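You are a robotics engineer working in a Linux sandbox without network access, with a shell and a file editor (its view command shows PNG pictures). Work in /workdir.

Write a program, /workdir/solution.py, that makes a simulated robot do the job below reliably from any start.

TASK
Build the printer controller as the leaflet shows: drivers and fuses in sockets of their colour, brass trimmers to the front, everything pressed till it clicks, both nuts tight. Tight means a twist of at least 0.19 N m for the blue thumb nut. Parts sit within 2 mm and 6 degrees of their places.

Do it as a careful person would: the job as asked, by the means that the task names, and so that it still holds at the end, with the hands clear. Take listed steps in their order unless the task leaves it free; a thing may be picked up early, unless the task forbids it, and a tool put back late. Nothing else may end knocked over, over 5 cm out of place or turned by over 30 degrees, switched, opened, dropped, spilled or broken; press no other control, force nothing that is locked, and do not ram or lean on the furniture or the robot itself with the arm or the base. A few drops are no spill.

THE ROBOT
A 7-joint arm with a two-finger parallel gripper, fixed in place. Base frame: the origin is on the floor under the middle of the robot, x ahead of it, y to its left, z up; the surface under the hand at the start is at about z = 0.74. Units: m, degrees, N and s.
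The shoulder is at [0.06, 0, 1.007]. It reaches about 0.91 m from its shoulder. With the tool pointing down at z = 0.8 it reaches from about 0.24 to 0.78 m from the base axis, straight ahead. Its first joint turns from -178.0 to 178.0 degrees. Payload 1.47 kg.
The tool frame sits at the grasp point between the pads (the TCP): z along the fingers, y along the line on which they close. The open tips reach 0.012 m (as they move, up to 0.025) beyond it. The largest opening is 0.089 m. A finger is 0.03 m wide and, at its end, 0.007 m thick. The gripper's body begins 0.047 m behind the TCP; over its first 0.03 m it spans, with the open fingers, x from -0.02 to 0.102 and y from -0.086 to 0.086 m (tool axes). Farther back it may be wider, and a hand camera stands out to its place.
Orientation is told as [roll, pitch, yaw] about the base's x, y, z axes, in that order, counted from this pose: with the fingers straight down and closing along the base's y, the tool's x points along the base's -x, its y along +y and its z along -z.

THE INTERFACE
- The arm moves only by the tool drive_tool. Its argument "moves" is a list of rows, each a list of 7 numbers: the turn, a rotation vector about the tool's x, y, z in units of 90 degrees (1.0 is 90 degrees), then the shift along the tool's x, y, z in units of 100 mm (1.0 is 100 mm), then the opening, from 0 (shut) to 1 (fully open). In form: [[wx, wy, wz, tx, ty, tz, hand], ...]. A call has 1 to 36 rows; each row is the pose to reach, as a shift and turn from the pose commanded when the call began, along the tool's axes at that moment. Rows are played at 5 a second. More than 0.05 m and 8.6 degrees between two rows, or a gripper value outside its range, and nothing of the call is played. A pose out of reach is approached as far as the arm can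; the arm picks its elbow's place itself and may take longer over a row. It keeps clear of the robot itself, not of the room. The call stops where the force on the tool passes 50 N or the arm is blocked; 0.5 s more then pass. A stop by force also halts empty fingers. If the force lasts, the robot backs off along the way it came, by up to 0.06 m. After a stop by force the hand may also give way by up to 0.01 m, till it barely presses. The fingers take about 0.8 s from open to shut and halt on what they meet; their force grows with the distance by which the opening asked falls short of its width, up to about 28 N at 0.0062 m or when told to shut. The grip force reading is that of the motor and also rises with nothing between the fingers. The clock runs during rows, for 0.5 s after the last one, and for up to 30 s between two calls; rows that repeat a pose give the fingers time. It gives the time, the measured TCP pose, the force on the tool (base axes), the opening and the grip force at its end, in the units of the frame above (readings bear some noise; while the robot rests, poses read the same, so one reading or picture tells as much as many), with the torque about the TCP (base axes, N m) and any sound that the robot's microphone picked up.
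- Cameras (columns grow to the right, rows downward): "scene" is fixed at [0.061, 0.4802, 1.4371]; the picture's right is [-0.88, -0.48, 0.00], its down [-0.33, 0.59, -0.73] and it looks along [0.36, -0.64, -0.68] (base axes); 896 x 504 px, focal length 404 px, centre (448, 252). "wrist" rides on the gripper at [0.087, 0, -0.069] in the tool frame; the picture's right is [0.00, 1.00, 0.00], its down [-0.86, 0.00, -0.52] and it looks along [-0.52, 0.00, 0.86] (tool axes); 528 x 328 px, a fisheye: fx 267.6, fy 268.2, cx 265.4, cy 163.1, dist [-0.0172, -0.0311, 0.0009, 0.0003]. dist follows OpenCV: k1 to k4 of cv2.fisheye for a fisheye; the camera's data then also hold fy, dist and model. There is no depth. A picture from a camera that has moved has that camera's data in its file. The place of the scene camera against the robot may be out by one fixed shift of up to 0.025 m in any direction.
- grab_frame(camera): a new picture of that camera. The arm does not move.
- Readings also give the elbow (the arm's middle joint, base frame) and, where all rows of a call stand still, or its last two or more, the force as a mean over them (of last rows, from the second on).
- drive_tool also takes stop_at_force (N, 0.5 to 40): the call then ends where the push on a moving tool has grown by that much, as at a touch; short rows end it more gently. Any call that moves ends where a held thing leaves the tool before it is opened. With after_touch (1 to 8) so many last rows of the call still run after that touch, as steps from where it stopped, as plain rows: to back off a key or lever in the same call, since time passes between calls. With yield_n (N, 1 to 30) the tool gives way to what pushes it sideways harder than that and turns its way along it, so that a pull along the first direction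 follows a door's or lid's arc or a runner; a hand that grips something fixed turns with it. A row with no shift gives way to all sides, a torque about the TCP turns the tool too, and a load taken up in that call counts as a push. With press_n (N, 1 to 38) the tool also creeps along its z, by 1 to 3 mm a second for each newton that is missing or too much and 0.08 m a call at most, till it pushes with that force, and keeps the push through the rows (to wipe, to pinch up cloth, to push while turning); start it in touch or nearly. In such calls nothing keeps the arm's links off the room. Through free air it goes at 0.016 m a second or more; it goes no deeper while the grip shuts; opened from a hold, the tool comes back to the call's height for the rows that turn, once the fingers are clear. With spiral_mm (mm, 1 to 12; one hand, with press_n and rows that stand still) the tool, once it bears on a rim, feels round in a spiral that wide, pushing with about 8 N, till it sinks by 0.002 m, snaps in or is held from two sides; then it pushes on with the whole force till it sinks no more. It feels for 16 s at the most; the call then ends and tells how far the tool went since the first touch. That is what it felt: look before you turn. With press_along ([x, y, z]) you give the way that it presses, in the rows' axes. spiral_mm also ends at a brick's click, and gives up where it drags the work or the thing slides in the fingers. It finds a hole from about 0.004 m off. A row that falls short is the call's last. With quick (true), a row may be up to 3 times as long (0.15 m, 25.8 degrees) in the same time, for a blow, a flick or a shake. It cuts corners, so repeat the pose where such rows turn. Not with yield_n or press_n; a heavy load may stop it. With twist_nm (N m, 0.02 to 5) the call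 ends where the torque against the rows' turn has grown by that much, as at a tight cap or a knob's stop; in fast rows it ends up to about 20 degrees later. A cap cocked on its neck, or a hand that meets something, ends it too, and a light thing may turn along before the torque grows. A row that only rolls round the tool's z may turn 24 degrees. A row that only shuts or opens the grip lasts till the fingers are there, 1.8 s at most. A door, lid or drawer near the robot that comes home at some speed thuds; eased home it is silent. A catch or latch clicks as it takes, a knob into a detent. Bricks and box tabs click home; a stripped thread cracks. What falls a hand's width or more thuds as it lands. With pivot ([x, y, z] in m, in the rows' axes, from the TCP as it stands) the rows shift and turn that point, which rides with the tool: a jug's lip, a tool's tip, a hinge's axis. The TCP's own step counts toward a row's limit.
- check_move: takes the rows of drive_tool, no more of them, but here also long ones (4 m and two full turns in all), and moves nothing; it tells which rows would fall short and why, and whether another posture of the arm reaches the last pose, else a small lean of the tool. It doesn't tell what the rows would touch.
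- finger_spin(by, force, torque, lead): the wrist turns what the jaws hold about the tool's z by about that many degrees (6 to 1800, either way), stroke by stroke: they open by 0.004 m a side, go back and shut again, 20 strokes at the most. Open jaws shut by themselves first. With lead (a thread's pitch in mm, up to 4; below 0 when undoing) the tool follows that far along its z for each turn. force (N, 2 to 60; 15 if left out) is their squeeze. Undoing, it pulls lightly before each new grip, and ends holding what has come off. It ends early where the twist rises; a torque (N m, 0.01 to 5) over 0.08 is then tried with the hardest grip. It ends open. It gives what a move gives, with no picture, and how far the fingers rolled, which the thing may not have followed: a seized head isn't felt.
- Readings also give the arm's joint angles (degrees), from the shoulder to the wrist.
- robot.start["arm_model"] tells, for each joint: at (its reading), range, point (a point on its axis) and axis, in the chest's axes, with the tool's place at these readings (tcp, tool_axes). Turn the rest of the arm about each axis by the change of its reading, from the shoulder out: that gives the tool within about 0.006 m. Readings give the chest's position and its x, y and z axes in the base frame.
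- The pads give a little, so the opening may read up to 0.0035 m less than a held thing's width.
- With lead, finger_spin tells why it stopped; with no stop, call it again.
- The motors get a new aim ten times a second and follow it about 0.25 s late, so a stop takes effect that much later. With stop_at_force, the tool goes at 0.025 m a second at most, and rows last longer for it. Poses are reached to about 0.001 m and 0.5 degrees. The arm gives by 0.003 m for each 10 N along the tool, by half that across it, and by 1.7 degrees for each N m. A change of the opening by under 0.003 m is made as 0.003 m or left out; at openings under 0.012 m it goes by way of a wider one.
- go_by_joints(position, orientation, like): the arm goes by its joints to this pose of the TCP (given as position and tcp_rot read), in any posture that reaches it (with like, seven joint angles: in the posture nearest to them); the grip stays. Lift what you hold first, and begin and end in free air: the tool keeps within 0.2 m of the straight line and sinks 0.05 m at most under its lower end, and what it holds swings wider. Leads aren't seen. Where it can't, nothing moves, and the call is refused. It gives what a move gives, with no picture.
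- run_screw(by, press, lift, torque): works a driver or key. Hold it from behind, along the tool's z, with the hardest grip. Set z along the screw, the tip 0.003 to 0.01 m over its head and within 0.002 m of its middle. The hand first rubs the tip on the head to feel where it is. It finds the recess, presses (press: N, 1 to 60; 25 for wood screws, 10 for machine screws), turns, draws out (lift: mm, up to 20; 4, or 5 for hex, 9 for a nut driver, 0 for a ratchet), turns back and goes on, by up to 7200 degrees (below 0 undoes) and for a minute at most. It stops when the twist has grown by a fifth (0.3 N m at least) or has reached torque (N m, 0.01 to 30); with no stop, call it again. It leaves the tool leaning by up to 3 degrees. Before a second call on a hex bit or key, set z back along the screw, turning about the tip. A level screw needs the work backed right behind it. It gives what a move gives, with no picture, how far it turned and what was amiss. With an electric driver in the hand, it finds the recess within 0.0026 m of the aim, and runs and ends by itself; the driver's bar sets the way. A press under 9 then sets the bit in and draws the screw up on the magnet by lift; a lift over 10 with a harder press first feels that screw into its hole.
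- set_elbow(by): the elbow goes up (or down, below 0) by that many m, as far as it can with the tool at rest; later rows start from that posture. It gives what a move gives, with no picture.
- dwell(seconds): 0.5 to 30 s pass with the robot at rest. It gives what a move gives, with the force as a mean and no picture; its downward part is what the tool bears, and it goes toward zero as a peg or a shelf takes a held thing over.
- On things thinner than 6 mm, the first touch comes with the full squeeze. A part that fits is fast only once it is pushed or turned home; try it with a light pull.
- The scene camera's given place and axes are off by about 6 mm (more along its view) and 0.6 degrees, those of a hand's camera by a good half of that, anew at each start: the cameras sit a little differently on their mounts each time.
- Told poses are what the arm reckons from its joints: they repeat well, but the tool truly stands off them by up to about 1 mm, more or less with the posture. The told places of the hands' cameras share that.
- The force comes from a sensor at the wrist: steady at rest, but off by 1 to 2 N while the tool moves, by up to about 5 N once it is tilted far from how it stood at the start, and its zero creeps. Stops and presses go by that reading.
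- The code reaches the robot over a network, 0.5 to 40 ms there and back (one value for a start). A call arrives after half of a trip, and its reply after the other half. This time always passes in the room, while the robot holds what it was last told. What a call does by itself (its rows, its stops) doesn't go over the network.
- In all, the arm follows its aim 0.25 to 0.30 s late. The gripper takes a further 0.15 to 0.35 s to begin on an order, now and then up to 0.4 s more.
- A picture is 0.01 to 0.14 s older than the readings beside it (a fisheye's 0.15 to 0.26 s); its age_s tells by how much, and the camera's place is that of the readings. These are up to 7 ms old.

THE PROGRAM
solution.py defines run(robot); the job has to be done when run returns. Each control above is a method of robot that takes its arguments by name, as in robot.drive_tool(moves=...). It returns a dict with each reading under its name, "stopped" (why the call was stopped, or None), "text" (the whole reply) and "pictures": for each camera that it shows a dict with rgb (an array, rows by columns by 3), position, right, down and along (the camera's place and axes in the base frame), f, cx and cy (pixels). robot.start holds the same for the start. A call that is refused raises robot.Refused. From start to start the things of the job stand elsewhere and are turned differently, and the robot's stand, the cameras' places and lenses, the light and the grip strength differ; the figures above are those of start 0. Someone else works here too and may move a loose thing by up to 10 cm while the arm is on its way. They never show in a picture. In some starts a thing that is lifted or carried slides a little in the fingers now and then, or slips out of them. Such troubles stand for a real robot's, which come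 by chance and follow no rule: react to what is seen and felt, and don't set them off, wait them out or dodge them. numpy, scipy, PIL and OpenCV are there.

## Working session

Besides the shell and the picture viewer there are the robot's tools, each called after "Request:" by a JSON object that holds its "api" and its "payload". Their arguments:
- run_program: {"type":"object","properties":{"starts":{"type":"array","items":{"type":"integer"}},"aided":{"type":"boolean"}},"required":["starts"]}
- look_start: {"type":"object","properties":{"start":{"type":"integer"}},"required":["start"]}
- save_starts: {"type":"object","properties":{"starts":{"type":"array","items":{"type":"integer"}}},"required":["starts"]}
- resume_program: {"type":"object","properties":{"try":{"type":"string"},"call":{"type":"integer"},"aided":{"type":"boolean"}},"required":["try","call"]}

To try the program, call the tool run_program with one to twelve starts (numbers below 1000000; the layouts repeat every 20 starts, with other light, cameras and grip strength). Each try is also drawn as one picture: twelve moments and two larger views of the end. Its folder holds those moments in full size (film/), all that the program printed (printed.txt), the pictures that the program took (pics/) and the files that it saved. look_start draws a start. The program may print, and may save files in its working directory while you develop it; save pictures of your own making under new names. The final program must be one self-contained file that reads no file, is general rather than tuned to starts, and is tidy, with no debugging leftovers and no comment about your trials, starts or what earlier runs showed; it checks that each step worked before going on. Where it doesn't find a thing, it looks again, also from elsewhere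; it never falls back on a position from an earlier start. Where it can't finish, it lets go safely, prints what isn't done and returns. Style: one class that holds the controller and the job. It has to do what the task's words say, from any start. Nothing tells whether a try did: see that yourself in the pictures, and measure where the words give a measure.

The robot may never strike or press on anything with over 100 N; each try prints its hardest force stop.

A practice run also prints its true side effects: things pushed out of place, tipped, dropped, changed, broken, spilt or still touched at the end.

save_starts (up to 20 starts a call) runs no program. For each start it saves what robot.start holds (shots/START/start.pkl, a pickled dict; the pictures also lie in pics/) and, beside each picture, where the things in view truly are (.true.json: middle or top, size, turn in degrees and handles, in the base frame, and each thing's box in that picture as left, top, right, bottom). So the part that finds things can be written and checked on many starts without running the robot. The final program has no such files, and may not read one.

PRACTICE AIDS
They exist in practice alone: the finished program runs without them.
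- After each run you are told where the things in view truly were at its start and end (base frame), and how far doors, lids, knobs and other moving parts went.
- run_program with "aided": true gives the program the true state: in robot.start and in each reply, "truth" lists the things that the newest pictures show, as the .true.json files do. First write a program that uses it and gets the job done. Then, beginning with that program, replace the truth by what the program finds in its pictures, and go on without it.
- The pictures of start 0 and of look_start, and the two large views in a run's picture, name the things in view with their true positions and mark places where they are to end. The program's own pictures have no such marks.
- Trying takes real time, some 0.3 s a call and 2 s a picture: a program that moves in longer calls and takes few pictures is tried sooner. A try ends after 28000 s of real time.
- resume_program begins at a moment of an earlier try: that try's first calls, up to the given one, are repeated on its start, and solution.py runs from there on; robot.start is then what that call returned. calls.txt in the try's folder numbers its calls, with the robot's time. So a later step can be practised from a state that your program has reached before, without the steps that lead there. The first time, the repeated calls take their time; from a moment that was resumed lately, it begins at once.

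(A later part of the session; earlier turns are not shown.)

Request:
{"api": "run_program", "payload": {"starts": [40,43,50,55], "aided": true}}

```text
start 40: the program ran to its end; ended at 3707 s after 2600 calls; force stops 0; side effects: ctl fuse yellow is still touched; picture: runs/028_start40/film.png
truly, at the start (base frame, m): controller cover middle [0.545, 0.011, 0.756], turned -92.0 degrees; controller board middle [0.279, 0.102, 0.757], turned -88.0 degrees; red stepper driver middle [0.311, -0.287, 0.746], turned -70.0 degrees; green stepper driver middle [0.274, -0.049, 0.746], turned -100.0 degrees; purple stepper driver middle [0.239, -0.215, 0.746], turned 168.0 degrees; white stepper driver middle [0.336, -0.143, 0.746], turned -100.0 degrees; blue stepper driver middle [0.279, -0.13, 0.746], turned -49.0 degrees; small heat sink middle [0.49, -0.131, 0.746], turned 117.0 degrees; small heat sink middle [0.574, -0.206, 0.746], turned 21.0 degrees; small heat sink middle [0.484, 0.078, 0.746], turned -46.0 degrees; small heat sink middle [0.279, -0.083, 0.746], turned 38.0 degrees; small heat sink middle [0.365, 0.045, 0.746], turned -71.0 degrees; radio module middle [0.221, -0.07, 0.747], turned -20.0 degrees; red fuse middle [0.425, 0.18, 0.755], turned -90.0 degrees; yellow fuse middle [0.381, 0.18, 0.755], turned -90.0 degrees; green terminal block middle [0.444, 0.108, 0.747], turned 69.0 degrees
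truly, at the end (base frame, m): controller cover middle [0.556, 0.006, 0.756], turned -100.0 degrees; controller board middle [0.423, -0.025, 0.756], turned -90.0 degrees; red stepper driver middle [0.473, 0.095, 0.746], turned -29.0 degrees; green stepper driver middle [0.274, -0.049, 0.746], turned -100.0 degrees; purple stepper driver middle [0.438, -0.025, 0.761], turned -90.0 degrees; white stepper driver middle [0.336, -0.143, 0.746], turned -100.0 degrees; blue stepper driver middle [0.279, -0.13, 0.746], turned -49.0 degrees; small heat sink middle [0.459, -0.148, 0.746], turned 23.0 degrees; small heat sink middle [0.486, 0.08, 0.746], turned -47.0 degrees; small heat sink middle [0.279, -0.083, 0.746], turned 38.0 degrees; small heat sink middle [0.365, 0.045, 0.746], turned -71.0 degrees; radio module middle [0.221, -0.07, 0.747], turned -20.0 degrees; red fuse middle [0.425, 0.18, 0.755], turned -90.0 degrees; yellow fuse middle [0.496, 0.161, 0.754], turned -90.0 degrees; green terminal block middle [0.444, 0.108, 0.747], turned 69.0 degrees; green terminal block middle [0.323, -0.037, 0.745], turned -179.0 degrees
red driver: it slipped out of the fingers
red driver: it slipped out of the fingers
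red driver: it is no longer where it was
red driver: a finger met something
red driver: a finger met something
red driver: a finger met something
FAILED red driver
purple driver: it slipped out of the fingers
heat sink: it slipped out of the fingers
heat sink: nothing was felt at its place
heat sink: nothing was felt at its place
heat sink: nothing was felt at its place
heat sink: nothing was felt at its place
heat sink: nothing was felt at its place
FAILED heat sink
heat sink: it slipped out of the fingers
heat sink: it is no longer where it was
heat sink: it is no longer where it was
heat sink: it found no way there; nothing moved
FAILED heat sink
yellow fuse: it slipped out of the fingers
yellow fuse: it slipped out of the fingers
yellow fuse: no grip on it suits its seat
yellow fuse: no grip on it suits its seat
yellow fuse: no grip on it suits its seat

  File "solution.py", line 1018, in play
    reply = self.note(self.robot.drive_tool(moves=self.rows(poses), **options))
                      ~~~~~~~~~~~~~~~~~~~~~^^^^^^^^^^^^^^^^^^^^^^^^^^^^^^^^^^^
  File "solution.py", line 1660, in call
    if self.n > LIMIT[0]: raise KeyboardInterrupt('call limit')
                          ^^^^^^^^^^^^^^^^^^^^^^^^^^^^^^^^^^^^^
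KeyboardInterrupt: call limit

start 43: the program ran to its end; ended at 3045 s after 2165 calls; force stops 0; side effects: none; picture: runs/028_start43/film.png
truly, at the start (base frame, m): controller cover middle [0.479, 0.51, 0.756], turned -45.0 degrees; controller board middle [0.192, 0.389, 0.757], turned -48.0 degrees; red stepper driver middle [0.532, 0.226, 0.746], turned -28.0 degrees; green stepper driver middle [0.296, 0.292, 0.746], turned -47.0 degrees; purple stepper driver middle [0.443, 0.124, 0.746], turned -31.0 degrees; white stepper driver middle [0.396, 0.313, 0.746], turned -65.0 degrees; blue stepper driver middle [0.369, 0.254, 0.746], turned -51.0 degrees; small heat sink middle [0.454, 0.449, 0.746], turned -3.0 degrees; small heat sink middle [0.526, 0.332, 0.746], turned 140.0 degrees; small heat sink middle [0.554, 0.383, 0.746], turned 107.0 degrees; small heat sink middle [0.596, 0.329, 0.746], turned -67.0 degrees; small heat sink middle [0.271, 0.238, 0.746], turned -176.0 degrees; radio module middle [0.366, 0.516, 0.747], turned 69.0 degrees; red fuse middle [0.244, 0.569, 0.755], turned -45.0 degrees; yellow fuse middle [0.213, 0.538, 0.755], turned -45.0 degrees; green terminal block middle [0.249, 0.462, 0.745], turned -30.0 degrees
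truly, at the end (base frame, m): controller cover middle [0.388, 0.423, 0.788], turned 135.0 degrees; controller board middle [0.387, 0.423, 0.756], turned -45.0 degrees; red stepper driver middle [0.35, 0.481, 0.761], turned -45.0 degrees; green stepper driver middle [0.296, 0.292, 0.746], turned -47.0 degrees; purple stepper driver middle [0.398, 0.433, 0.761], turned -45.0 degrees; white stepper driver middle [0.396, 0.313, 0.746], turned -65.0 degrees; blue stepper driver middle [0.369, 0.254, 0.746], turned -51.0 degrees; small heat sink middle [0.556, 0.384, 0.746], turned 106.0 degrees; small heat sink middle [0.596, 0.329, 0.746], turned -67.0 degrees; small heat sink middle [0.271, 0.238, 0.746], turned -176.0 degrees; red fuse middle [0.244, 0.569, 0.755], turned -45.0 degrees; green terminal block middle [0.316, 0.432, 0.745], turned -43.0 degrees; cover fan middle [0.388, 0.423, 0.793], turned 135.0 degrees; blue thumb nut middle [0.311, 0.5, 0.794], turned -15.0 degrees; blue thumb nut middle [0.646, 0.358, 0.746], turned -42.0 degrees; circuit board rest middle [0.192, 0.389, 0.746], turned -48.0 degrees
red driver: it slipped out of the fingers
red driver: it is no longer where it was
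purple driver: it slipped out of the fingers
heat sink: it slipped out of the fingers
heat sink: it slipped out of the fingers
yellow fuse: it is no longer where it was
yellow fuse: it slipped out of the fingers
yellow fuse: a finger met something
yellow fuse: it slipped out of the fingers
radio module: it slipped out of the fingers
terminal block: it slipped out of the fingers
fan: it slipped out of the fingers
thumb nut: it slipped out of the fingers

start 50: the program ran to its end; ended at 3215 s after 2237 calls; force stops 0; side effects: none; picture: runs/028_start50/film.png
truly, at the start (base frame, m): controller cover middle [0.325, 0.587, 0.756], turned -50.0 degrees; controller board middle [0.108, 0.474, 0.757], turned -38.0 degrees; red stepper driver middle [0.286, 0.307, 0.746], turned -10.0 degrees; green stepper driver middle [0.212, 0.392, 0.746], turned -18.0 degrees; purple stepper driver middle [0.281, 0.203, 0.746], turned -14.0 degrees; white stepper driver middle [0.187, 0.3, 0.746], turned -7.0 degrees; blue stepper driver middle [0.332, 0.228, 0.746], turned -16.0 degrees; small heat sink middle [0.262, 0.361, 0.746], turned 112.0 degrees; small heat sink middle [0.47, 0.428, 0.746], turned -179.0 degrees; small heat sink middle [0.304, 0.254, 0.746], turned 19.0 degrees; small heat sink middle [0.303, 0.383, 0.746], turned 77.0 degrees; small heat sink middle [0.493, 0.381, 0.746], turned 141.0 degrees; radio module middle [0.515, 0.437, 0.747], turned 47.0 degrees; red fuse middle [0.138, 0.605, 0.755], turned -45.0 degrees; yellow fuse middle [0.107, 0.573, 0.755], turned -45.0 degrees; green terminal block middle [0.203, 0.707, 0.745], turned 149.0 degrees
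truly, at the end (base frame, m): controller cover middle [0.281, 0.459, 0.788], turned 135.0 degrees; controller board middle [0.281, 0.458, 0.756], turned -45.0 degrees; red stepper driver middle [0.244, 0.517, 0.761], turned -45.0 degrees; green stepper driver middle [0.212, 0.392, 0.746], turned -18.0 degrees; purple stepper driver middle [0.292, 0.468, 0.761], turned -45.0 degrees; white stepper driver middle [0.187, 0.3, 0.746], turned -7.0 degrees; blue stepper driver middle [0.332, 0.226, 0.746], turned -15.0 degrees; small heat sink middle [0.255, 0.333, 0.746], turned -120.0 degrees; small heat sink middle [0.493, 0.381, 0.746], turned 141.0 degrees; red fuse middle [0.138, 0.605, 0.755], turned -45.0 degrees; green terminal block middle [0.263, 0.53, 0.747], turned 103.0 degrees; cover fan middle [0.281, 0.459, 0.793], turned 45.0 degrees; blue thumb nut middle [0.443, 0.494, 0.746], turned 106.0 degrees; blue thumb nut middle [0.205, 0.535, 0.794], turned -37.0 degrees; circuit board rest middle [0.108, 0.474, 0.746], turned -38.0 degrees; cover rest middle [0.325, 0.587, 0.746], turned -50.0 degrees
red driver: it slipped out of the fingers
purple driver: it slipped out of the fingers
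heat sink: it slipped out of the fingers
heat sink: it slipped out of the fingers
heat sink: it did not click
heat sink: it did not go into its place
heat sink: it did not go into its place
heat sink: it did not go into its place
heat sink: it did not go into its place
FAILED heat sink
yellow fuse: it slipped out of the fingers
yellow fuse: nothing was felt at its place
yellow fuse: it is no longer where it was
yellow fuse: the grip missed it
yellow fuse: the grip missed it
yellow fuse: the grip missed it
FAILED yellow fuse
radio module: it slipped out of the fingers
terminal block: it slipped out of the fingers
fan: it slipped out of the fingers
thumb nut: it slipped out of the fingers

start 55: the program ran to its end; ended at 3537 s after 2515 calls; force stops 0; side effects: none; picture: runs/028_start55/film.png
truly, at the start (base frame, m): controller cover middle [0.418, 0.581, 0.756], turned -43.0 degrees; controller board middle [0.181, 0.461, 0.757], turned -39.0 degrees; red stepper driver middle [0.434, 0.255, 0.746], turned 3.0 degrees; green stepper driver middle [0.31, 0.4, 0.746], turned -62.0 degrees; purple stepper driver middle [0.433, 0.192, 0.746], turned -23.0 degrees; white stepper driver middle [0.288, 0.361, 0.746], turned -56.0 degrees; blue stepper driver middle [0.399, 0.216, 0.746], turned -76.0 degrees; small heat sink middle [0.432, 0.102, 0.746], turned -37.0 degrees; small heat sink middle [0.089, 0.451, 0.746], turned 75.0 degrees; small heat sink middle [0.447, 0.157, 0.746], turned -56.0 degrees; small heat sink middle [0.5, 0.394, 0.746], turned -178.0 degrees; small heat sink middle [0.541, 0.342, 0.746], turned 160.0 degrees; radio module middle [0.564, 0.456, 0.747], turned 177.0 degrees; red fuse middle [0.209, 0.605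, 0.755], turned -45.0 degrees; yellow fuse middle [0.177, 0.573, 0.755], turned -45.0 degrees; green terminal block middle [0.415, 0.457, 0.745], turned 81.0 degrees
truly, at the end (base frame, m): controller cover middle [0.353, 0.458, 0.788], turned 135.0 degrees; controller board middle [0.352, 0.458, 0.756], turned -45.0 degrees; red stepper driver middle [0.314, 0.517, 0.761], turned -45.0 degrees; green stepper driver middle [0.31, 0.4, 0.746], turned -62.0 degrees; purple stepper driver middle [0.362, 0.468, 0.761], turned -45.0 degrees; white stepper driver middle [0.288, 0.361, 0.746], turned -56.0 degrees; blue stepper driver middle [0.399, 0.216, 0.746], turned -76.0 degrees; small heat sink middle [0.316, 0.518, 0.773], turned -45.0 degrees; small heat sink middle [0.447, 0.157, 0.746], turned -56.0 degrees; small heat sink middle [0.364, 0.47, 0.773], turned 135.0 degrees; small heat sink middle [0.541, 0.342, 0.746], turned 160.0 degrees; red fuse middle [0.209, 0.605, 0.755], turned -45.0 degrees; green terminal block middle [0.415, 0.457, 0.745], turned 81.0 degrees; cover fan middle [0.353, 0.458, 0.793], turned -135.0 degrees; blue thumb nut middle [0.275, 0.535, 0.794], turned -24.0 degrees; blue thumb nut middle [0.382, 0.583, 0.746], turned 111.0 degrees
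red driver: it slipped out of the fingers
red driver: the grip missed it
purple driver: it slipped out of the fingers
heat sink: it slipped out of the fingers
heat sink: it slipped out of the fingers
heat sink: it slipped out of the fingers
yellow fuse: it slipped out of the fingers
yellow fuse: a finger met something
yellow fuse: a finger met something
yellow fuse: a finger met something
radio module: it slipped out of the fingers
terminal block: it slipped out of the fingers
fan: it slipped out of the fingers
thumb nut: it slipped out of the fingers
```

```bash
cd /workdir; ls; wc -l src/*.py
```

```text
__pycache__
base.py
cal3.pkl
dev.py
dev0.py
dims.py
ed.py
lg
mk.sh
nt
old
pics
runs
shots
solution.py
src
start0
t.py
t2.py
v
vw.py
x1.py
x2.py
x3.py
  123 src/a_geom.py
  249 src/b_fit.py
  166 src/c_parts.py
  210 src/d_arm.py
  232 src/e_find.py
  627 src/f_class.py
  118 src/z_dev.py
 1725 total
```

```bash
cd /workdir; cat src/f_class.py | sed -n 1,520p
```

```text
class ControllerBuilder:
    """The arm's controller and the job."""

    def __init__(self, robot):
        self.robot, self.clicked = robot, False
        self.note(robot.start)
        self.aim, self.opening = self.tool, 1.0
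        picture = robot.start["pictures"]["wrist"]
        axes = Rotation.from_matrix(np.c_[picture["right"], picture["down"], picture["along"]])
        self.mount = self.told_mount = inv(self.tool) @ pose(picture["position"], axes.as_matrix())
        self.table = 0.74
        self.base = self.held = self.loose = self.usual = self.untouched = self.mishap = self.doubted = None
        self.fixed, self.holder = np.zeros((2, *BENCH_CELLS[::-1]), np.float32)
        self.views, self.spots, self.fitted, self.bad_grips, self.bad_guesses = [], [], [], [], []

    # ------------------------------------------------------------ moving

    def note(self, reply):
        axes = Rotation.from_euler("xyz", reply["tcp_rot"], degrees=True).as_matrix() @ np.diag([-1, 1, -1])
        self.tool, self.gap = pose(reply["position"], axes), reply["finger_gap"]
        self.joints, self.elbow = reply["joint angles"], np.array(reply["elbow"])
        self.clicked |= any(sound in reply["text"] for sound in ("snap", "click"))
        return reply

    def rows(self, poses):
        rows, last = [], np.zeros(3)
        for T in poses:
            step = inv(self.aim) @ T
            short = Rotation.from_matrix(step[:3, :3]).as_rotvec(degrees=True)
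            last = min(short, short - 360 * unit(short + 1e-9), key=lambda way: np.linalg.norm(way - last))
            rows.append([*map(float, last / 90), *map(float, step[:3, 3] * 10), self.opening])
        return rows

    def play(self, poses, **options):
        """One call along the poses; tells whether it ran to its end."""
        reply = self.note(self.robot.drive_tool(moves=self.rows(poses), **options))
        distance, angle = apart(self.tool, poses[-1])
        on_aim = not reply["stopped"] and "press_n" not in options and distance < 3 * MM and angle < 2
        self.aim = poses[-1] if on_aim else self.tool
        if self.held and (self.gap < self.held.width / 2 or "left the tool" in reply["text"]):
            self.mishap, self.held = apply(self.tool @ self.held.pose, self.held.part.middle), None
            raise Trouble("it slipped out of the fingers")
        return not reply["stopped"] and distance < 15 * MM and angle < 4

    def rest(self):
        self.note(self.robot.dwell(seconds=0.8))
        self.aim = self.tool

    def follow(self, goals, step=0.045):
        """Goes by way of some poses; tells whether it got there."""
        poses = subdivide([self.aim, *goals], step, 7.5)
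        return all(self.play(poses[first:first + 22]) for first in range(0, len(poses), 22))

    def move(self, goal, step=0.01):
        if not self.follow([goal], step):
            raise Trouble("the arm stopped short")

    def settle(self, goal):
        """Goes to a pose nearby as exactly as the arm can."""
        for _ in range(2):
            distance, angle = apart(self.tool, goal)
            if distance < 0.5 * MM and angle < 0.5:
                break
            self.move(goal)
            self.rest()

    def creep(self, goal, force, step):
        """Goes toward a pose till something is touched; tells how much higher the tool stays."""
        poses = subdivide([self.aim, goal], step, 2)
        all(self.play(poses[first:first + 36], stop_at_force=force) for first in range(0, len(poses), 36))
        return self.tool[2, 3] - goal[2, 3]

    def feel(self, goal):
        """Goes down to where a touch is due, at a pose or just under it."""
        if self.creep(shift(0, 0, -5 * MM) @ goal, 4, 1 * MM) < 1 * MM:
            raise Trouble("nothing was felt at its place")

    def press(self, force, **options):
        """Pushes straight down."""
        self.play([self.aim] * 6, press_n=force, press_along=[*map(float, -self.aim[2, :3])], **options)

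    def lift(self, by, step=0.01):
        self.move(shift(0, 0, by) @ self.aim, step)

    def set_gap(self, gap):
        self.opening = opening_for(gap)
        self.play([self.aim] * 3)

    def obstacles(self):
        return np.maximum.reduce([self.loose, self.fixed, self.holder])

    def overlap(self, tool, gap, heights):
        """How much of the hand (cubic mm) would be inside things."""
        points, volumes = hand_points(round(gap, 3))
        points = apply(tool, points)
        return volumes[points[:, 2] - self.table < heights[cells_of(points, self.base)]].sum()

    def safe_heights(self, stances):
        """For each stance of a way, the least height of the TCP at which hand and load pass well over everything."""
        if self.loose is None:
            return self.table + TRAVEL
        points = hand_points(round(max(self.gap, self.opening * FULL_GAP), 2))[0][::3]
        if self.held:
            points = np.r_[points, apply(self.held.pose, self.held.part.model.points)]
        heights, needed = np.maximum(widened(self.obstacles(), 22 * MM), 18 * MM), []
        for T in map(from_stance, stances):
            there = apply(T, points)
            needed.append(np.max(heights[cells_of(there, self.base)] - there[:, 2] + T[2, 3]))
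        return self.table + np.minimum(maximum_filter1d(needed, 5) + 15 * MM, TRAVEL + 0.04)

    def route(self, goal):
        """A way to a pose that the arm can follow: up, round the robot, and down. None if there is none."""
        start = to_stance(self.aim, -self.joints[6])
        ends = [to_stance(goal)]
        if abs(ends[0][3]) > 150:
            ends.append(to_stance(goal, -ends[0][3]))
        via = way_round(self.aim[:3, 3], goal[:3, 3], self.base) if self.held and self.held.part.tips > 0 else []
        for end in ends:
            stances = blend_stances(start, end, via)
            stances[:, 2] = np.maximum(stances[:, 2], self.safe_heights(stances))
            for stance in [*stances] * 2:
                stance[1] -= overstretch(from_stance(stance))
            poses = [*map(from_stance, stances), goal]
            if "every row is in reach" in self.robot.check_move(moves=self.rows(poses))["text"]:
                return poses
        return None

    def mend_posture(self, always=False):
        """Elbow and wrist wander off as the hand moves about; this brings them back over the line from shoulder to hand."""
        if always or abs(self.joints[2]) > 65 or abs(self.joints[4]) > 90:
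            angle, _, _, roll, *lean = to_stance(self.aim)
            self.follow(self.route(from_stance((angle, 0.42, self.table + 0.22, roll, *lean))) or [shift(0.1 * Z) @ self.aim])
            roll = np.clip(roll, -120, 120)
            goal = from_stance((angle, 0.42, self.table + 0.22, roll, 0, 0))
            log('mend', np.round(self.joints))
            self.note(self.robot.go_by_joints(position=goal[:3, 3].tolist(), like=[angle, -15, 0, 130, 0, 60, -roll],
                                              orientation=[0, 0, wrap(angle + roll + 180)]))
            log('mended', np.round(self.joints), apart(self.tool, goal))
            self.rest()

    def travel(self, goal):
        for _ in range(2):
            poses = self.route(goal)
            if poses and self.follow(poses):
                return
            log('travel failed', poses is None)
            self.mend_posture(always=True)
        raise Trouble("a pose is out of reach")

    def best_in_reach(self, options):
        """The cheapest of some options whose tool pose, and the one that is to follow it, the arm can get to."""
        options = [option for option in options if roll_of(option.tool) < 165 and not overstretch(option.tool)]
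        for option in sorted(options, key=lambda option: option.cost + 20 * max(roll_of(option.tool) - 135, 0))[:60]:
            if all(self.route(T) for T in (option.tool, *getattr(option, "then", ()))):
                return option
        raise Trouble("no pose for it is in reach")

    # ------------------------------------------------------------ looking

    def look(self):
        self.rest()
        picture = self.robot.grab_frame(camera="wrist")["pictures"]["wrist"]
        view = Record(tool=self.tool, gap=self.gap, camera=self.tool @ self.mount, softness=0.85,
                      rgb=picture["rgb"].astype(np.float32) / 255, size=picture["rgb"].shape[1::-1],
                      focal=np.array([picture["f"], picture["fy"]]), centre=np.array([picture["cx"], picture["cy"]]),
                      lens=np.r_[picture["dist"][::-1], 1])
        view.hidden = hidden_by_hand(view, 9 if self.mount is self.told_mount else 2)
        return view

    def unblocked(self, view, top):
        """The view without the pixels in which the assembly hides whatever is lower than top."""
        pixels, hidden = pixel_grid(view.size), view.hidden.copy()
        for z in np.arange(top - self.table, 58 * MM, 6 * MM):
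            hidden |= self.fixed[cells_of(on_level(view, pixels, self.table + z), self.base)] > z
        return Record(**{**vars(view), "hidden": hidden})

    def sight_pose(self, point, distance, side, tilt):
        """The pose from which the camera sees a point a little above the picture's middle, clear of the fingers."""
        T = hand_pose((0, 0, 0), side, tilt)
        return shift(point - apply(T @ self.mount, unit(np.array([0, -0.1, 1])) * distance)) @ T

    def go_see(self, point, distance, sides, tilts):
        """Looks at a point from the first of these stances that is in reach, else from farther out."""
        outward = unit((point - SHOULDER) * (1, 1, 0))
        stances = itertools.product((0, 0.05, -0.05, 0.1), sides, tilts)
        self.opening = 1.0
        self.mend_posture()
        self.travel(self.best_in_reach(Record(tool=self.sight_pose(point + away * outward, distance, side, tilt),
                                              cost=1000 * rank) for rank, (away, side, tilt) in enumerate(stances)).tool)
        return self.look()

    def close_views(self, point, distance):
        """Two looks at a point from different sides, with the hand and the line of sight clear of things."""
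        heights, views = widened(self.obstacles(), 8 * MM) + 10 * MM, []
        self.opening = 1.0
        for _ in range(2):
            self.mend_posture()
            options = []
            for side, tilt, farther in itertools.product(range(0, 360, 30), (0, 20, -15, 40), (0, 0.04, 0.09)):
                T = self.sight_pose(point, distance + farther, side, tilt)
                sight = np.linspace(point, (T @ self.mount)[:3, 3], 20)[2:]
                cost = 300 * np.sum(self.fixed[cells_of(sight, self.base)] > sight[:, 2] - self.table)
                cost += self.overlap(T, FULL_GAP, heights) + 6000 * farther + 5 * abs(tilt) + apart(T, self.tool)[1]
                cost += sum(9000 * max(unit(sight[-1] - point) @ unit(view.camera[:3, 3] - point) - 0.7, 0) for view in views)
                options.append(Record(tool=T, cost=cost))
            self.travel(self.best_in_reach(options).tool)
            views.append(self.look())
        return views

    # ------------------------------------------------------------ getting to know the bench

    def find_base(self):
        """The white cover stands out from afar; the dull base is then looked for in front of it."""
        for angle in bearing(self.tool[:3, 3]) + np.array([0, 45, -45, 90, -90, 22, -22]):
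            if abs(angle) > 135:
                continue
            point = SHOULDER + apply(turn(Z, angle), (0.5, 0, self.table))
            view = self.go_see(point, 0.45, [angle], [25, 10])
            likeness, T = find_large(view, COVER.model, shift(point) @ turn(Z, angle - 90), 0.45, 90)
            for ahead in (0.13, 0.22, 0) if likeness > 0.55 else ():
                guess = level(T @ shift(0, -ahead, 0), self.table)
                view = self.go_see(guess[:3, 3], 0.3, [bearing(guess[:3, 3])], [10, 25])
                likeness, base = find_large(view, BASE, guess, 0.3, 30)
                result = fit([view], BASE, base, (10, 10, 5, 0.1, 0.1, 5), (3, 2, 1))
                if result and likeness > 0.45 and result.score > 0.35:
                    return level(result.pose, self.table)
        raise Trouble("the base was not found")

    def calibrate(self, model, T):
        """Looks at a fixed thing from all round: tells its pose, and sets how the camera really sits on the hand."""
        stances = ((-135, 0, 0.23), (-90, 25, 0.2), (-45, 0, 0.23), (0, 10, 0.21), (45, 0, 0.23), (90, 25, 0.2),
                   (135, 0, 0.23))
        views = [self.go_see(T[:3, 3], distance, [bearing(T[:3, 3]) + roll], [tilt]) for roll, tilt, distance in stances]
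        self.mount, T = solve_mount(views, model, T, self.mount, self.told_mount)
        return T

    def survey(self):
        """Looks over the whole bench, and notes where things stand and how high."""
        back = heading(self.base[:3, 1])
        points = [(0.02 + x * s, y, 0) for y, s in ((0.14, 1), (0, -1), (-0.15, 1)) for x in (-0.3, -0.15, 0, 0.15, 0.3)]
        self.views = [self.go_see(point, 0.25, [back, back + 80, back - 80], [25, 12])
                      for point in apply(self.base, points)]
        self.usual = table_tone(self.views, self.base)
        for view in self.views:
            view.bare, view.pale = bare_table(view, self.usual), colourless(view, self.usual)
        self.chart()
        if (T := find_holder(self.views, self.spots)) is not None:
            for view in self.views:
                view.bare |= grow(draw(view, HOLDER.model, T) > 0, 3) & ~view.pale.hidden
            self.chart()
            self.holder = solid_heights(HOLDER.model, T, self.base)
            self.spots += [spot_at(apply(T, (0, s * SLOT_Y * MM, 0)), area=0) for s in SIDES]
        if self.untouched is None:
            self.untouched = self.loose > 0

    def chart(self):
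        """Draws the map of loose things from the survey's pictures, and lists the spots where small parts may be."""
        self.loose, bench = height_map(self.views, self.base)
        self.loose[widened(self.fixed, 4 * MM) > 0] = 0
        free = self.loose > 0
        for part in (BOARD, COVER):
            T = None if part in self.fitted else next(self.large_sightings(part), None)
            if T is not None:
                free &= ~self.flatten(part, T, STAND + part.size[2])
        self.spots = spots_on(free, self.base)
        self.loose[~bench] = 50 * MM
        self.loose[~grow(bench, 30)] = 130 * MM
        self.bench = bench

    def flatten(self, part, T, height):
        """Lowers the map where a part is known to be, or to have been; tells those cells."""
        cells = widened(solid_heights(part.model, T, self.base), 4 * MM) > 0
        self.loose[cells] = np.minimum(self.loose[cells], height)
        return cells

    def large_sightings(self, part):
        usual = apply(self.base, (0, 0.13 if part is COVER else -0.14, 0.25))
        for view in sorted(self.views, key=lambda view: np.linalg.norm(view.camera[:3, 3] - usual)):
            below = shift(*view.camera[:2, 3], self.table + STAND) @ pose(rot=self.base[:3, :3])
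            likeness, T = find_large(view, part.model, below, 0.26, part.period // 2)
            if likeness > 0.5:
                yield T

    def is_new(self, point):
        """Whether what lies at a point has come there, or has been touched, since the first survey."""
        return not self.untouched[cells_of(point, self.base)]

    def rests_at(self, part, point):
        return part.rests + part.falls if part in FUSES or self.is_new(point) else part.rests

    def promise(self, part, spot):
        """How like the part a spot of the survey looked, and where; each vain visit counts against it."""
        if part not in spot.matches:
            matches = []
            for view in views_of(self.views, spot.at)[:2]:
                score, T = find_small(view, part, self.rests_at(part, spot.at), spot.at, spot.search, 30)[0]
                matches.append((score - 0.2 * (score > 0.4 and not has_its_colour([view], part, T, self.usual)), T))
            matches = matches or [(0, shift(spot.at))]
            alone = spot.area < (3.4 * part.radius) ** 2 and self.loose[cells_of(spot.at, self.base)] < 50 * MM
            spot.matches[part] = np.mean([score for score, _ in matches]) + 0.15 * alone, matches[0][1]
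        score, T = spot.matches[part]
        visits = sum(tried is part and apart(T, S)[0] < 15 * MM for tried, S in self.bad_guesses)
        return score - 0.2 * visits + 0.15 * self.is_new(apply(T, part.middle)), T

    def guesses(self, part, count, least):
        if part.tips < 0:
            yield from itertools.islice(self.large_sightings(part), 2)
            return
        for _ in range(count):
            score, T = max((self.promise(part, spot) for spot in self.spots), key=lambda match: match[0],
                           default=(0, None))
            log('ranked', part.name, round(float(score), 2), T is not None and show(T)[:2])
            if score > least:
                yield T

    def inspect(self, part, T):
        """The exact pose of a part that should be near T, or None."""
        middle = apply(T, part.middle)
        if part.tips < 0:
            views = self.close_views(middle, 0.2)
            _, T = find_large(views[0], part.model, T, 0.2, 10)
            result = fit(views, part.model, T, (5, 5, 2, 1, 1, 3), (3, 2, 1, 1))
            log('inspect', part.name, result and (show(result.pose), round(result.score, 2)))
            found = result and result.score > 0.4
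        else:
            views = [self.unblocked(view, self.table + 2 * part.radius) for view in self.close_views(middle, 0.16)]
            result = recognise(views, part, self.rests_at(part, middle), np.r_[middle[:2], self.table], 18 * MM)
            log('inspect', part.name, result and (show(result.pose), round(result.score, 2), round(result.likeness, 2), bool(has_its_colour(views, part, result.pose, self.usual))))
            found = result and result.score + result.likeness > 1.1 and has_its_colour(views, part, result.pose, self.usual)
        if not found:
            return None
        raised = part.tips < 0 or part in FUSES and self.holder[cells_of(middle, self.base)] > 0
        supports = [0, part.stand if upright(result.pose) else HOLDER_PLATE][:1 + raised]
        T = laid_flat(part, result.pose, np.add(supports, self.table))
        return result.pose if T is None else fit(views, part.model, T, (2, 2, 0.05, 0.05, 0.05, 2)).pose

    def locate(self, part):
        """Inspects the likeliest places. If the part is at none of them, or has been lost, surveys the bench anew,
        and in the end searches those pictures all over."""
        for stage, (count, least) in enumerate(((3 * (self.mishap is None), 0.68), (4, 0.6), (8, 0.45))):
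            if stage == 1:
                self.survey()
                self.mishap = None
            if stage == 2:
                points = bench_points(self.base, 0)[::15, ::15][self.bench[::15, ::15]]
                self.spots += [spot_at(point, search=20 * MM) for point in points]
            for guess in self.guesses(part, count, least):
                if (T := self.inspect(part, guess)) is not None:
                    return T
                self.bad_guesses.append((part, guess))
        raise Trouble("it was not found")

    # ------------------------------------------------------------ taking and putting down

    def seat_for(self, part, seat, hold):
        """Of the seat's poses that look the same, the one that suits the hand with this hold best; or None."""
        seats = [seat @ turn(Z, yaw) for yaw in range(0, 360, part.period)]
        if hold[2, 2] > -0.7:
            return None
        if abs(hold[2, 2]) < 0.93:
            return min(seats, key=lambda S: (S @ inv(hold))[:3, 0] @ self.base[:3, 1])
        best = min(seats, key=lambda S: roll_of(S @ inv(hold)))
        return best if roll_of(best @ inv(hold)) < 140 else None

    def choose_grip(self, part, T, seat, detour):
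        """The grip that keeps clearest of other things; one that can fit the part at once is preferred."""
        own = widened(solid_heights(part.model, T, self.base), 4 * MM) > 0
        known = np.maximum(self.fixed, self.holder)
        heights, grips = np.maximum(self.loose * ~own, known), []
        flat = np.abs(T[2, :3]).max() > 0.995 and footing(part, T)[0][2, 3] < self.table + 2 * MM
        for grip in [*top_grips(part, T, lambda points: self.table + known[cells_of(points, self.base)]),
                     *(slanted_grips(part, T) if flat else ())]:
            across = abs(grip.tool[:3, 1] @ T[:3, 0]) > 0.7
            direct = part in FUSES and across if grip.slanted else grip.plain and upright(T)
            grip.seat = self.seat_for(part, seat, inv(grip.tool) @ T) if direct else None
            grip.cost += self.overlap(grip.tool, grip.gap, heights) * (5 if grip.slanted else 1)
            if grip.seat is None and not grip.slanted:
                grip.cost += 1e6 if part in FUSES and upright(T) else detour
            if part in FUSES and across == upright(T):
                grip.cost += 700
            grip.cost += 10 * self.overlap(grip.tool, grip.gap + 4 * MM, known)
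            grip.cost += sum(2000 for bad in self.bad_grips if same_grip(bad, grip))
            grips.append(grip)
        grip = self.best_in_reach(grips)
        log('grip', part.name, show(inv(T) @ grip.tool), 'cost', round(grip.cost), 'w', round(grip.width / MM, 1), 'gap', round(grip.gap / MM, 1), 'share', round(getattr(grip, 'share', 0), 2), 'skew', getattr(grip, 'skew', 0), round(getattr(grip, 'stagger', 0) / MM), 'slanted' * grip.slanted, 'direct' * (grip.seat is not None))
        return grip

    def look_again(self, part, T):
        """The part's pose as seen from just above it. What two inspections agree on stands if this look fails."""
        view, toward = self.unblocked(self.look(), T[2, 3] + 2 * part.radius), unit(self.tool[:3, 0] * (1, 1, 0))
        results = [fit([view], part.model, shift(toward * step * MM) @ T, (2, 2, 0.05, 0.05, 0.05, 4)) for step in (0, -1.5, 1.5)]
        result = max(filter(None, results), key=lambda result: result.gain, default=None)
        log('hover', result and (show(result.pose), round(result.score, 2), 'off', twist_between(T, result.pose)[:2] / MM))
        if result and result.score > 0.35 and apart(result.pose, T)[0] < 4 * MM:
            return result.pose
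        doubted, self.doubted = self.doubted, T
        if doubted is None or apart(doubted, T)[0] > 2.5 * MM:
            raise Trouble("it is no longer where it was")
        return T

    def take(self, part, T, grip):
        """Looks once more from just above the part, then grips it."""
        above = shift(0, 0, part.size[2] + 12 * MM)
        self.mend_posture()
        self.opening = opening_for(grip.gap)
        self.travel(above @ grip.tool)
        seen = self.look_again(part, T)
        tool, T, middle = seen @ inv(T) @ grip.tool, seen, apply(seen, part.middle)
        self.settle(above @ tool)
        self.bad_grips.append(grip)
        if part.tips > 0:
            self.untouched &= np.linalg.norm((bench_points(self.base, 0) - middle)[..., :2], axis=2) > part.radius + 6 * MM
        if grip.slanted:
            self.creep(shift(0, 0, 3 * MM) @ tool, 5, 2.5 * MM)
            short = self.creep(shift(0, 0, -2.5 * MM) @ tool, 3, 0.6 * MM)
            log('slant touch', short / MM - 2.5)
            self.rest()
            self.settle(shift(0, 0, 0.5 * MM) @ pose(np.r_[tool[:2, 3], self.tool[2, 3]], tool[:3, :3]))
            short = self.tool[2, 3] - tool[2, 3]
        else:
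            short = self.creep(tool, 5, 2 * MM)
        log('short', round(short / MM, 1))
        if short > (2.5 * MM if upright(T) else 1.8 * MM):
            raise Trouble("a finger met something")
        self.rest()
        self.set_gap(0)
        least = grip.width - 3 * MM if upright(T) or grip.slanted else 3 * MM
        if not least < self.gap < grip.width + 3 * MM:
            raise Trouble("the grip missed it")
        self.bad_grips.pop()
        hold = inv(tool) @ T
        hold = pose(hold[:3, 3] + (inv(self.tool) @ tool)[:3, 3] * (1, 0, 1), hold[:3, :3])
        if grip.slanted:
            hold = shift(apply(inv(pose(rot=tool[:3, :3])), -0.6 * MM * Z)) @ hold
        self.held = Record(part=part, pose=hold, rest=T, width=self.gap)
        self.spots = [spot for spot in self.spots if np.linalg.norm((spot.at - middle)[:2]) > 0.7 * part.radius]
        self.flatten(part, T, max(footing(part, T)[0][2, 3] - self.table, 0) * 1.2)
        self.lift(12 * MM, 3 * MM)

    def release(self, play=9 * MM):
        gap, self.held = self.held.width + play, None
        self.set_gap(gap)
        self.lift(30 * MM)

    def free_spots(self):
        """The roomiest places on the bench within easy reach."""
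        points = bench_points(self.base, 0)
        room = cv2.distanceTransform(np.uint8(self.obstacles() == 0), cv2.DIST_L2, 5) * CELL
        reach = np.linalg.norm((points - SHOULDER)[..., :2], axis=2)
        merit = np.minimum(room, 0.055) - 0.3 * np.maximum(np.abs(reach - 0.42) - 0.1, 0)
        merit -= 0.02 * np.linalg.norm(points - self.base[:3, 3], axis=2)
        for _ in range(8):
            cell = np.unravel_index(merit.argmax(), merit.shape)
            yield points[cell], merit[cell]
            merit[np.linalg.norm(points - points[cell], axis=2) < 0.04] = -1

    def choose_place(self, rest):
        """A free place for the held part, lying as in the pose rest, with room for the grip that is to follow."""
        part, heights, options = self.held.part, widened(self.obstacles(), 8 * MM), []
        lying = inv(footing(part, rest)[0]) @ rest
        for (point, merit), yaw in itertools.product(self.free_spots(), range(0, 360, 15)):
            T = shift(point) @ turn(Z, yaw) @ lying
            tool = T @ inv(self.held.pose)
            cost = self.overlap(tool, self.held.width + 9 * MM, heights) + roll_of(tool) - 2e4 * merit
            then = list(slanted_grips(part, T))[:1]
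            for grip in then:
                cost += 3 * self.overlap(grip.tool, grip.gap, heights) + 4 * abs(roll_of(grip.tool) - 80)
            options.append(Record(tool=shift(0, 0, 10 * MM) @ tool, cost=cost, pose=T, then=[grip.tool for grip in then]))
        return self.best_in_reach(options)

    def put_down(self, rest):
        """Sets the held part on a free place; tells its pose there."""
        part = self.held.part
        for _ in range(3):
            place = self.choose_place(rest)
            self.travel(place.tool)
            short = self.creep(shift(0, 0, -14 * MM) @ place.tool, 3, 1 * MM)
            log('put down', show(place.pose), 'cost', round(place.cost), 'touch', round(short / MM - 4, 1))
            self.rest()
            self.loose = np.maximum(self.loose, solid_heights(part.model, place.pose, self.base))
            if short < 9 * MM:
                break
            self.lift(15 * MM)
        self.release()
        self.spots.append(spot_at(apply(place.pose, part.middle)))
        self.spots[-1].matches[part] = 1.2, place.pose
        return place.pose

    def fetch(self, part, seat):
        """Gets the part into the hand in a way that suits its seat, moving or turning it over first if need be."""
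        T = self.locate(part)
        for detour in (300, 3000, *[3e4] * 6):
            grip = self.choose_grip(part, T, seat, detour)
            self.take(part, T, grip)
            if grip.seat is not None:
                return grip.seat
            rest = self.held.rest
            T = self.inspect(part, self.put_down(turn(grip.tool[:3, 1], -90) @ rest if grip.slanted else rest))
            if T is None:
                raise Trouble("it did not stay where it was put")
        raise Trouble("no grip on it suits its seat")

    # ------------------------------------------------------------ fitting

    def check_hold(self):
        """Looks how the part sits in the fingers: it may have slid down in them."""
        held, view = self.held, self.look()
        T, axes = self.tool @ held.pose, turn(Z, heading(self.tool[:3, 1]) - 90)[:3, :3]
        firm = fit([view], held.part.model, T, (1.5, 0.7, 0.4, 0.3, 3, 0.5), axes=axes)
        slid = [fit([view], held.part.model, shift(0, 0, -depth * MM) @ T, (0.4, 0.7, 2, 0.3, 3, 0.5), axes=axes)
                for depth in (3, 6, 9)]
        slid = max(filter(None, slid), key=lambda result: result.gain, default=None)
        for result in filter(None, (firm, slid)):
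            tw = twist_between(T, result.pose)
            log('in hand', round(result.score, 2), round(result.gain, 2), axes.T @ tw[:3] / MM, np.degrees(axes.T @ tw[3:]), 'gap', round((self.gap - held.width) / MM, 1))
        if slid and slid.score > 0.45 and T[2, 3] - slid.pose[2, 3] > 2.5 * MM and (not firm or slid.gain > firm.gain):
            held.pose = inv(self.tool) @ slid.pose
        elif abs(self.gap - held.width) > 2 * MM:
```

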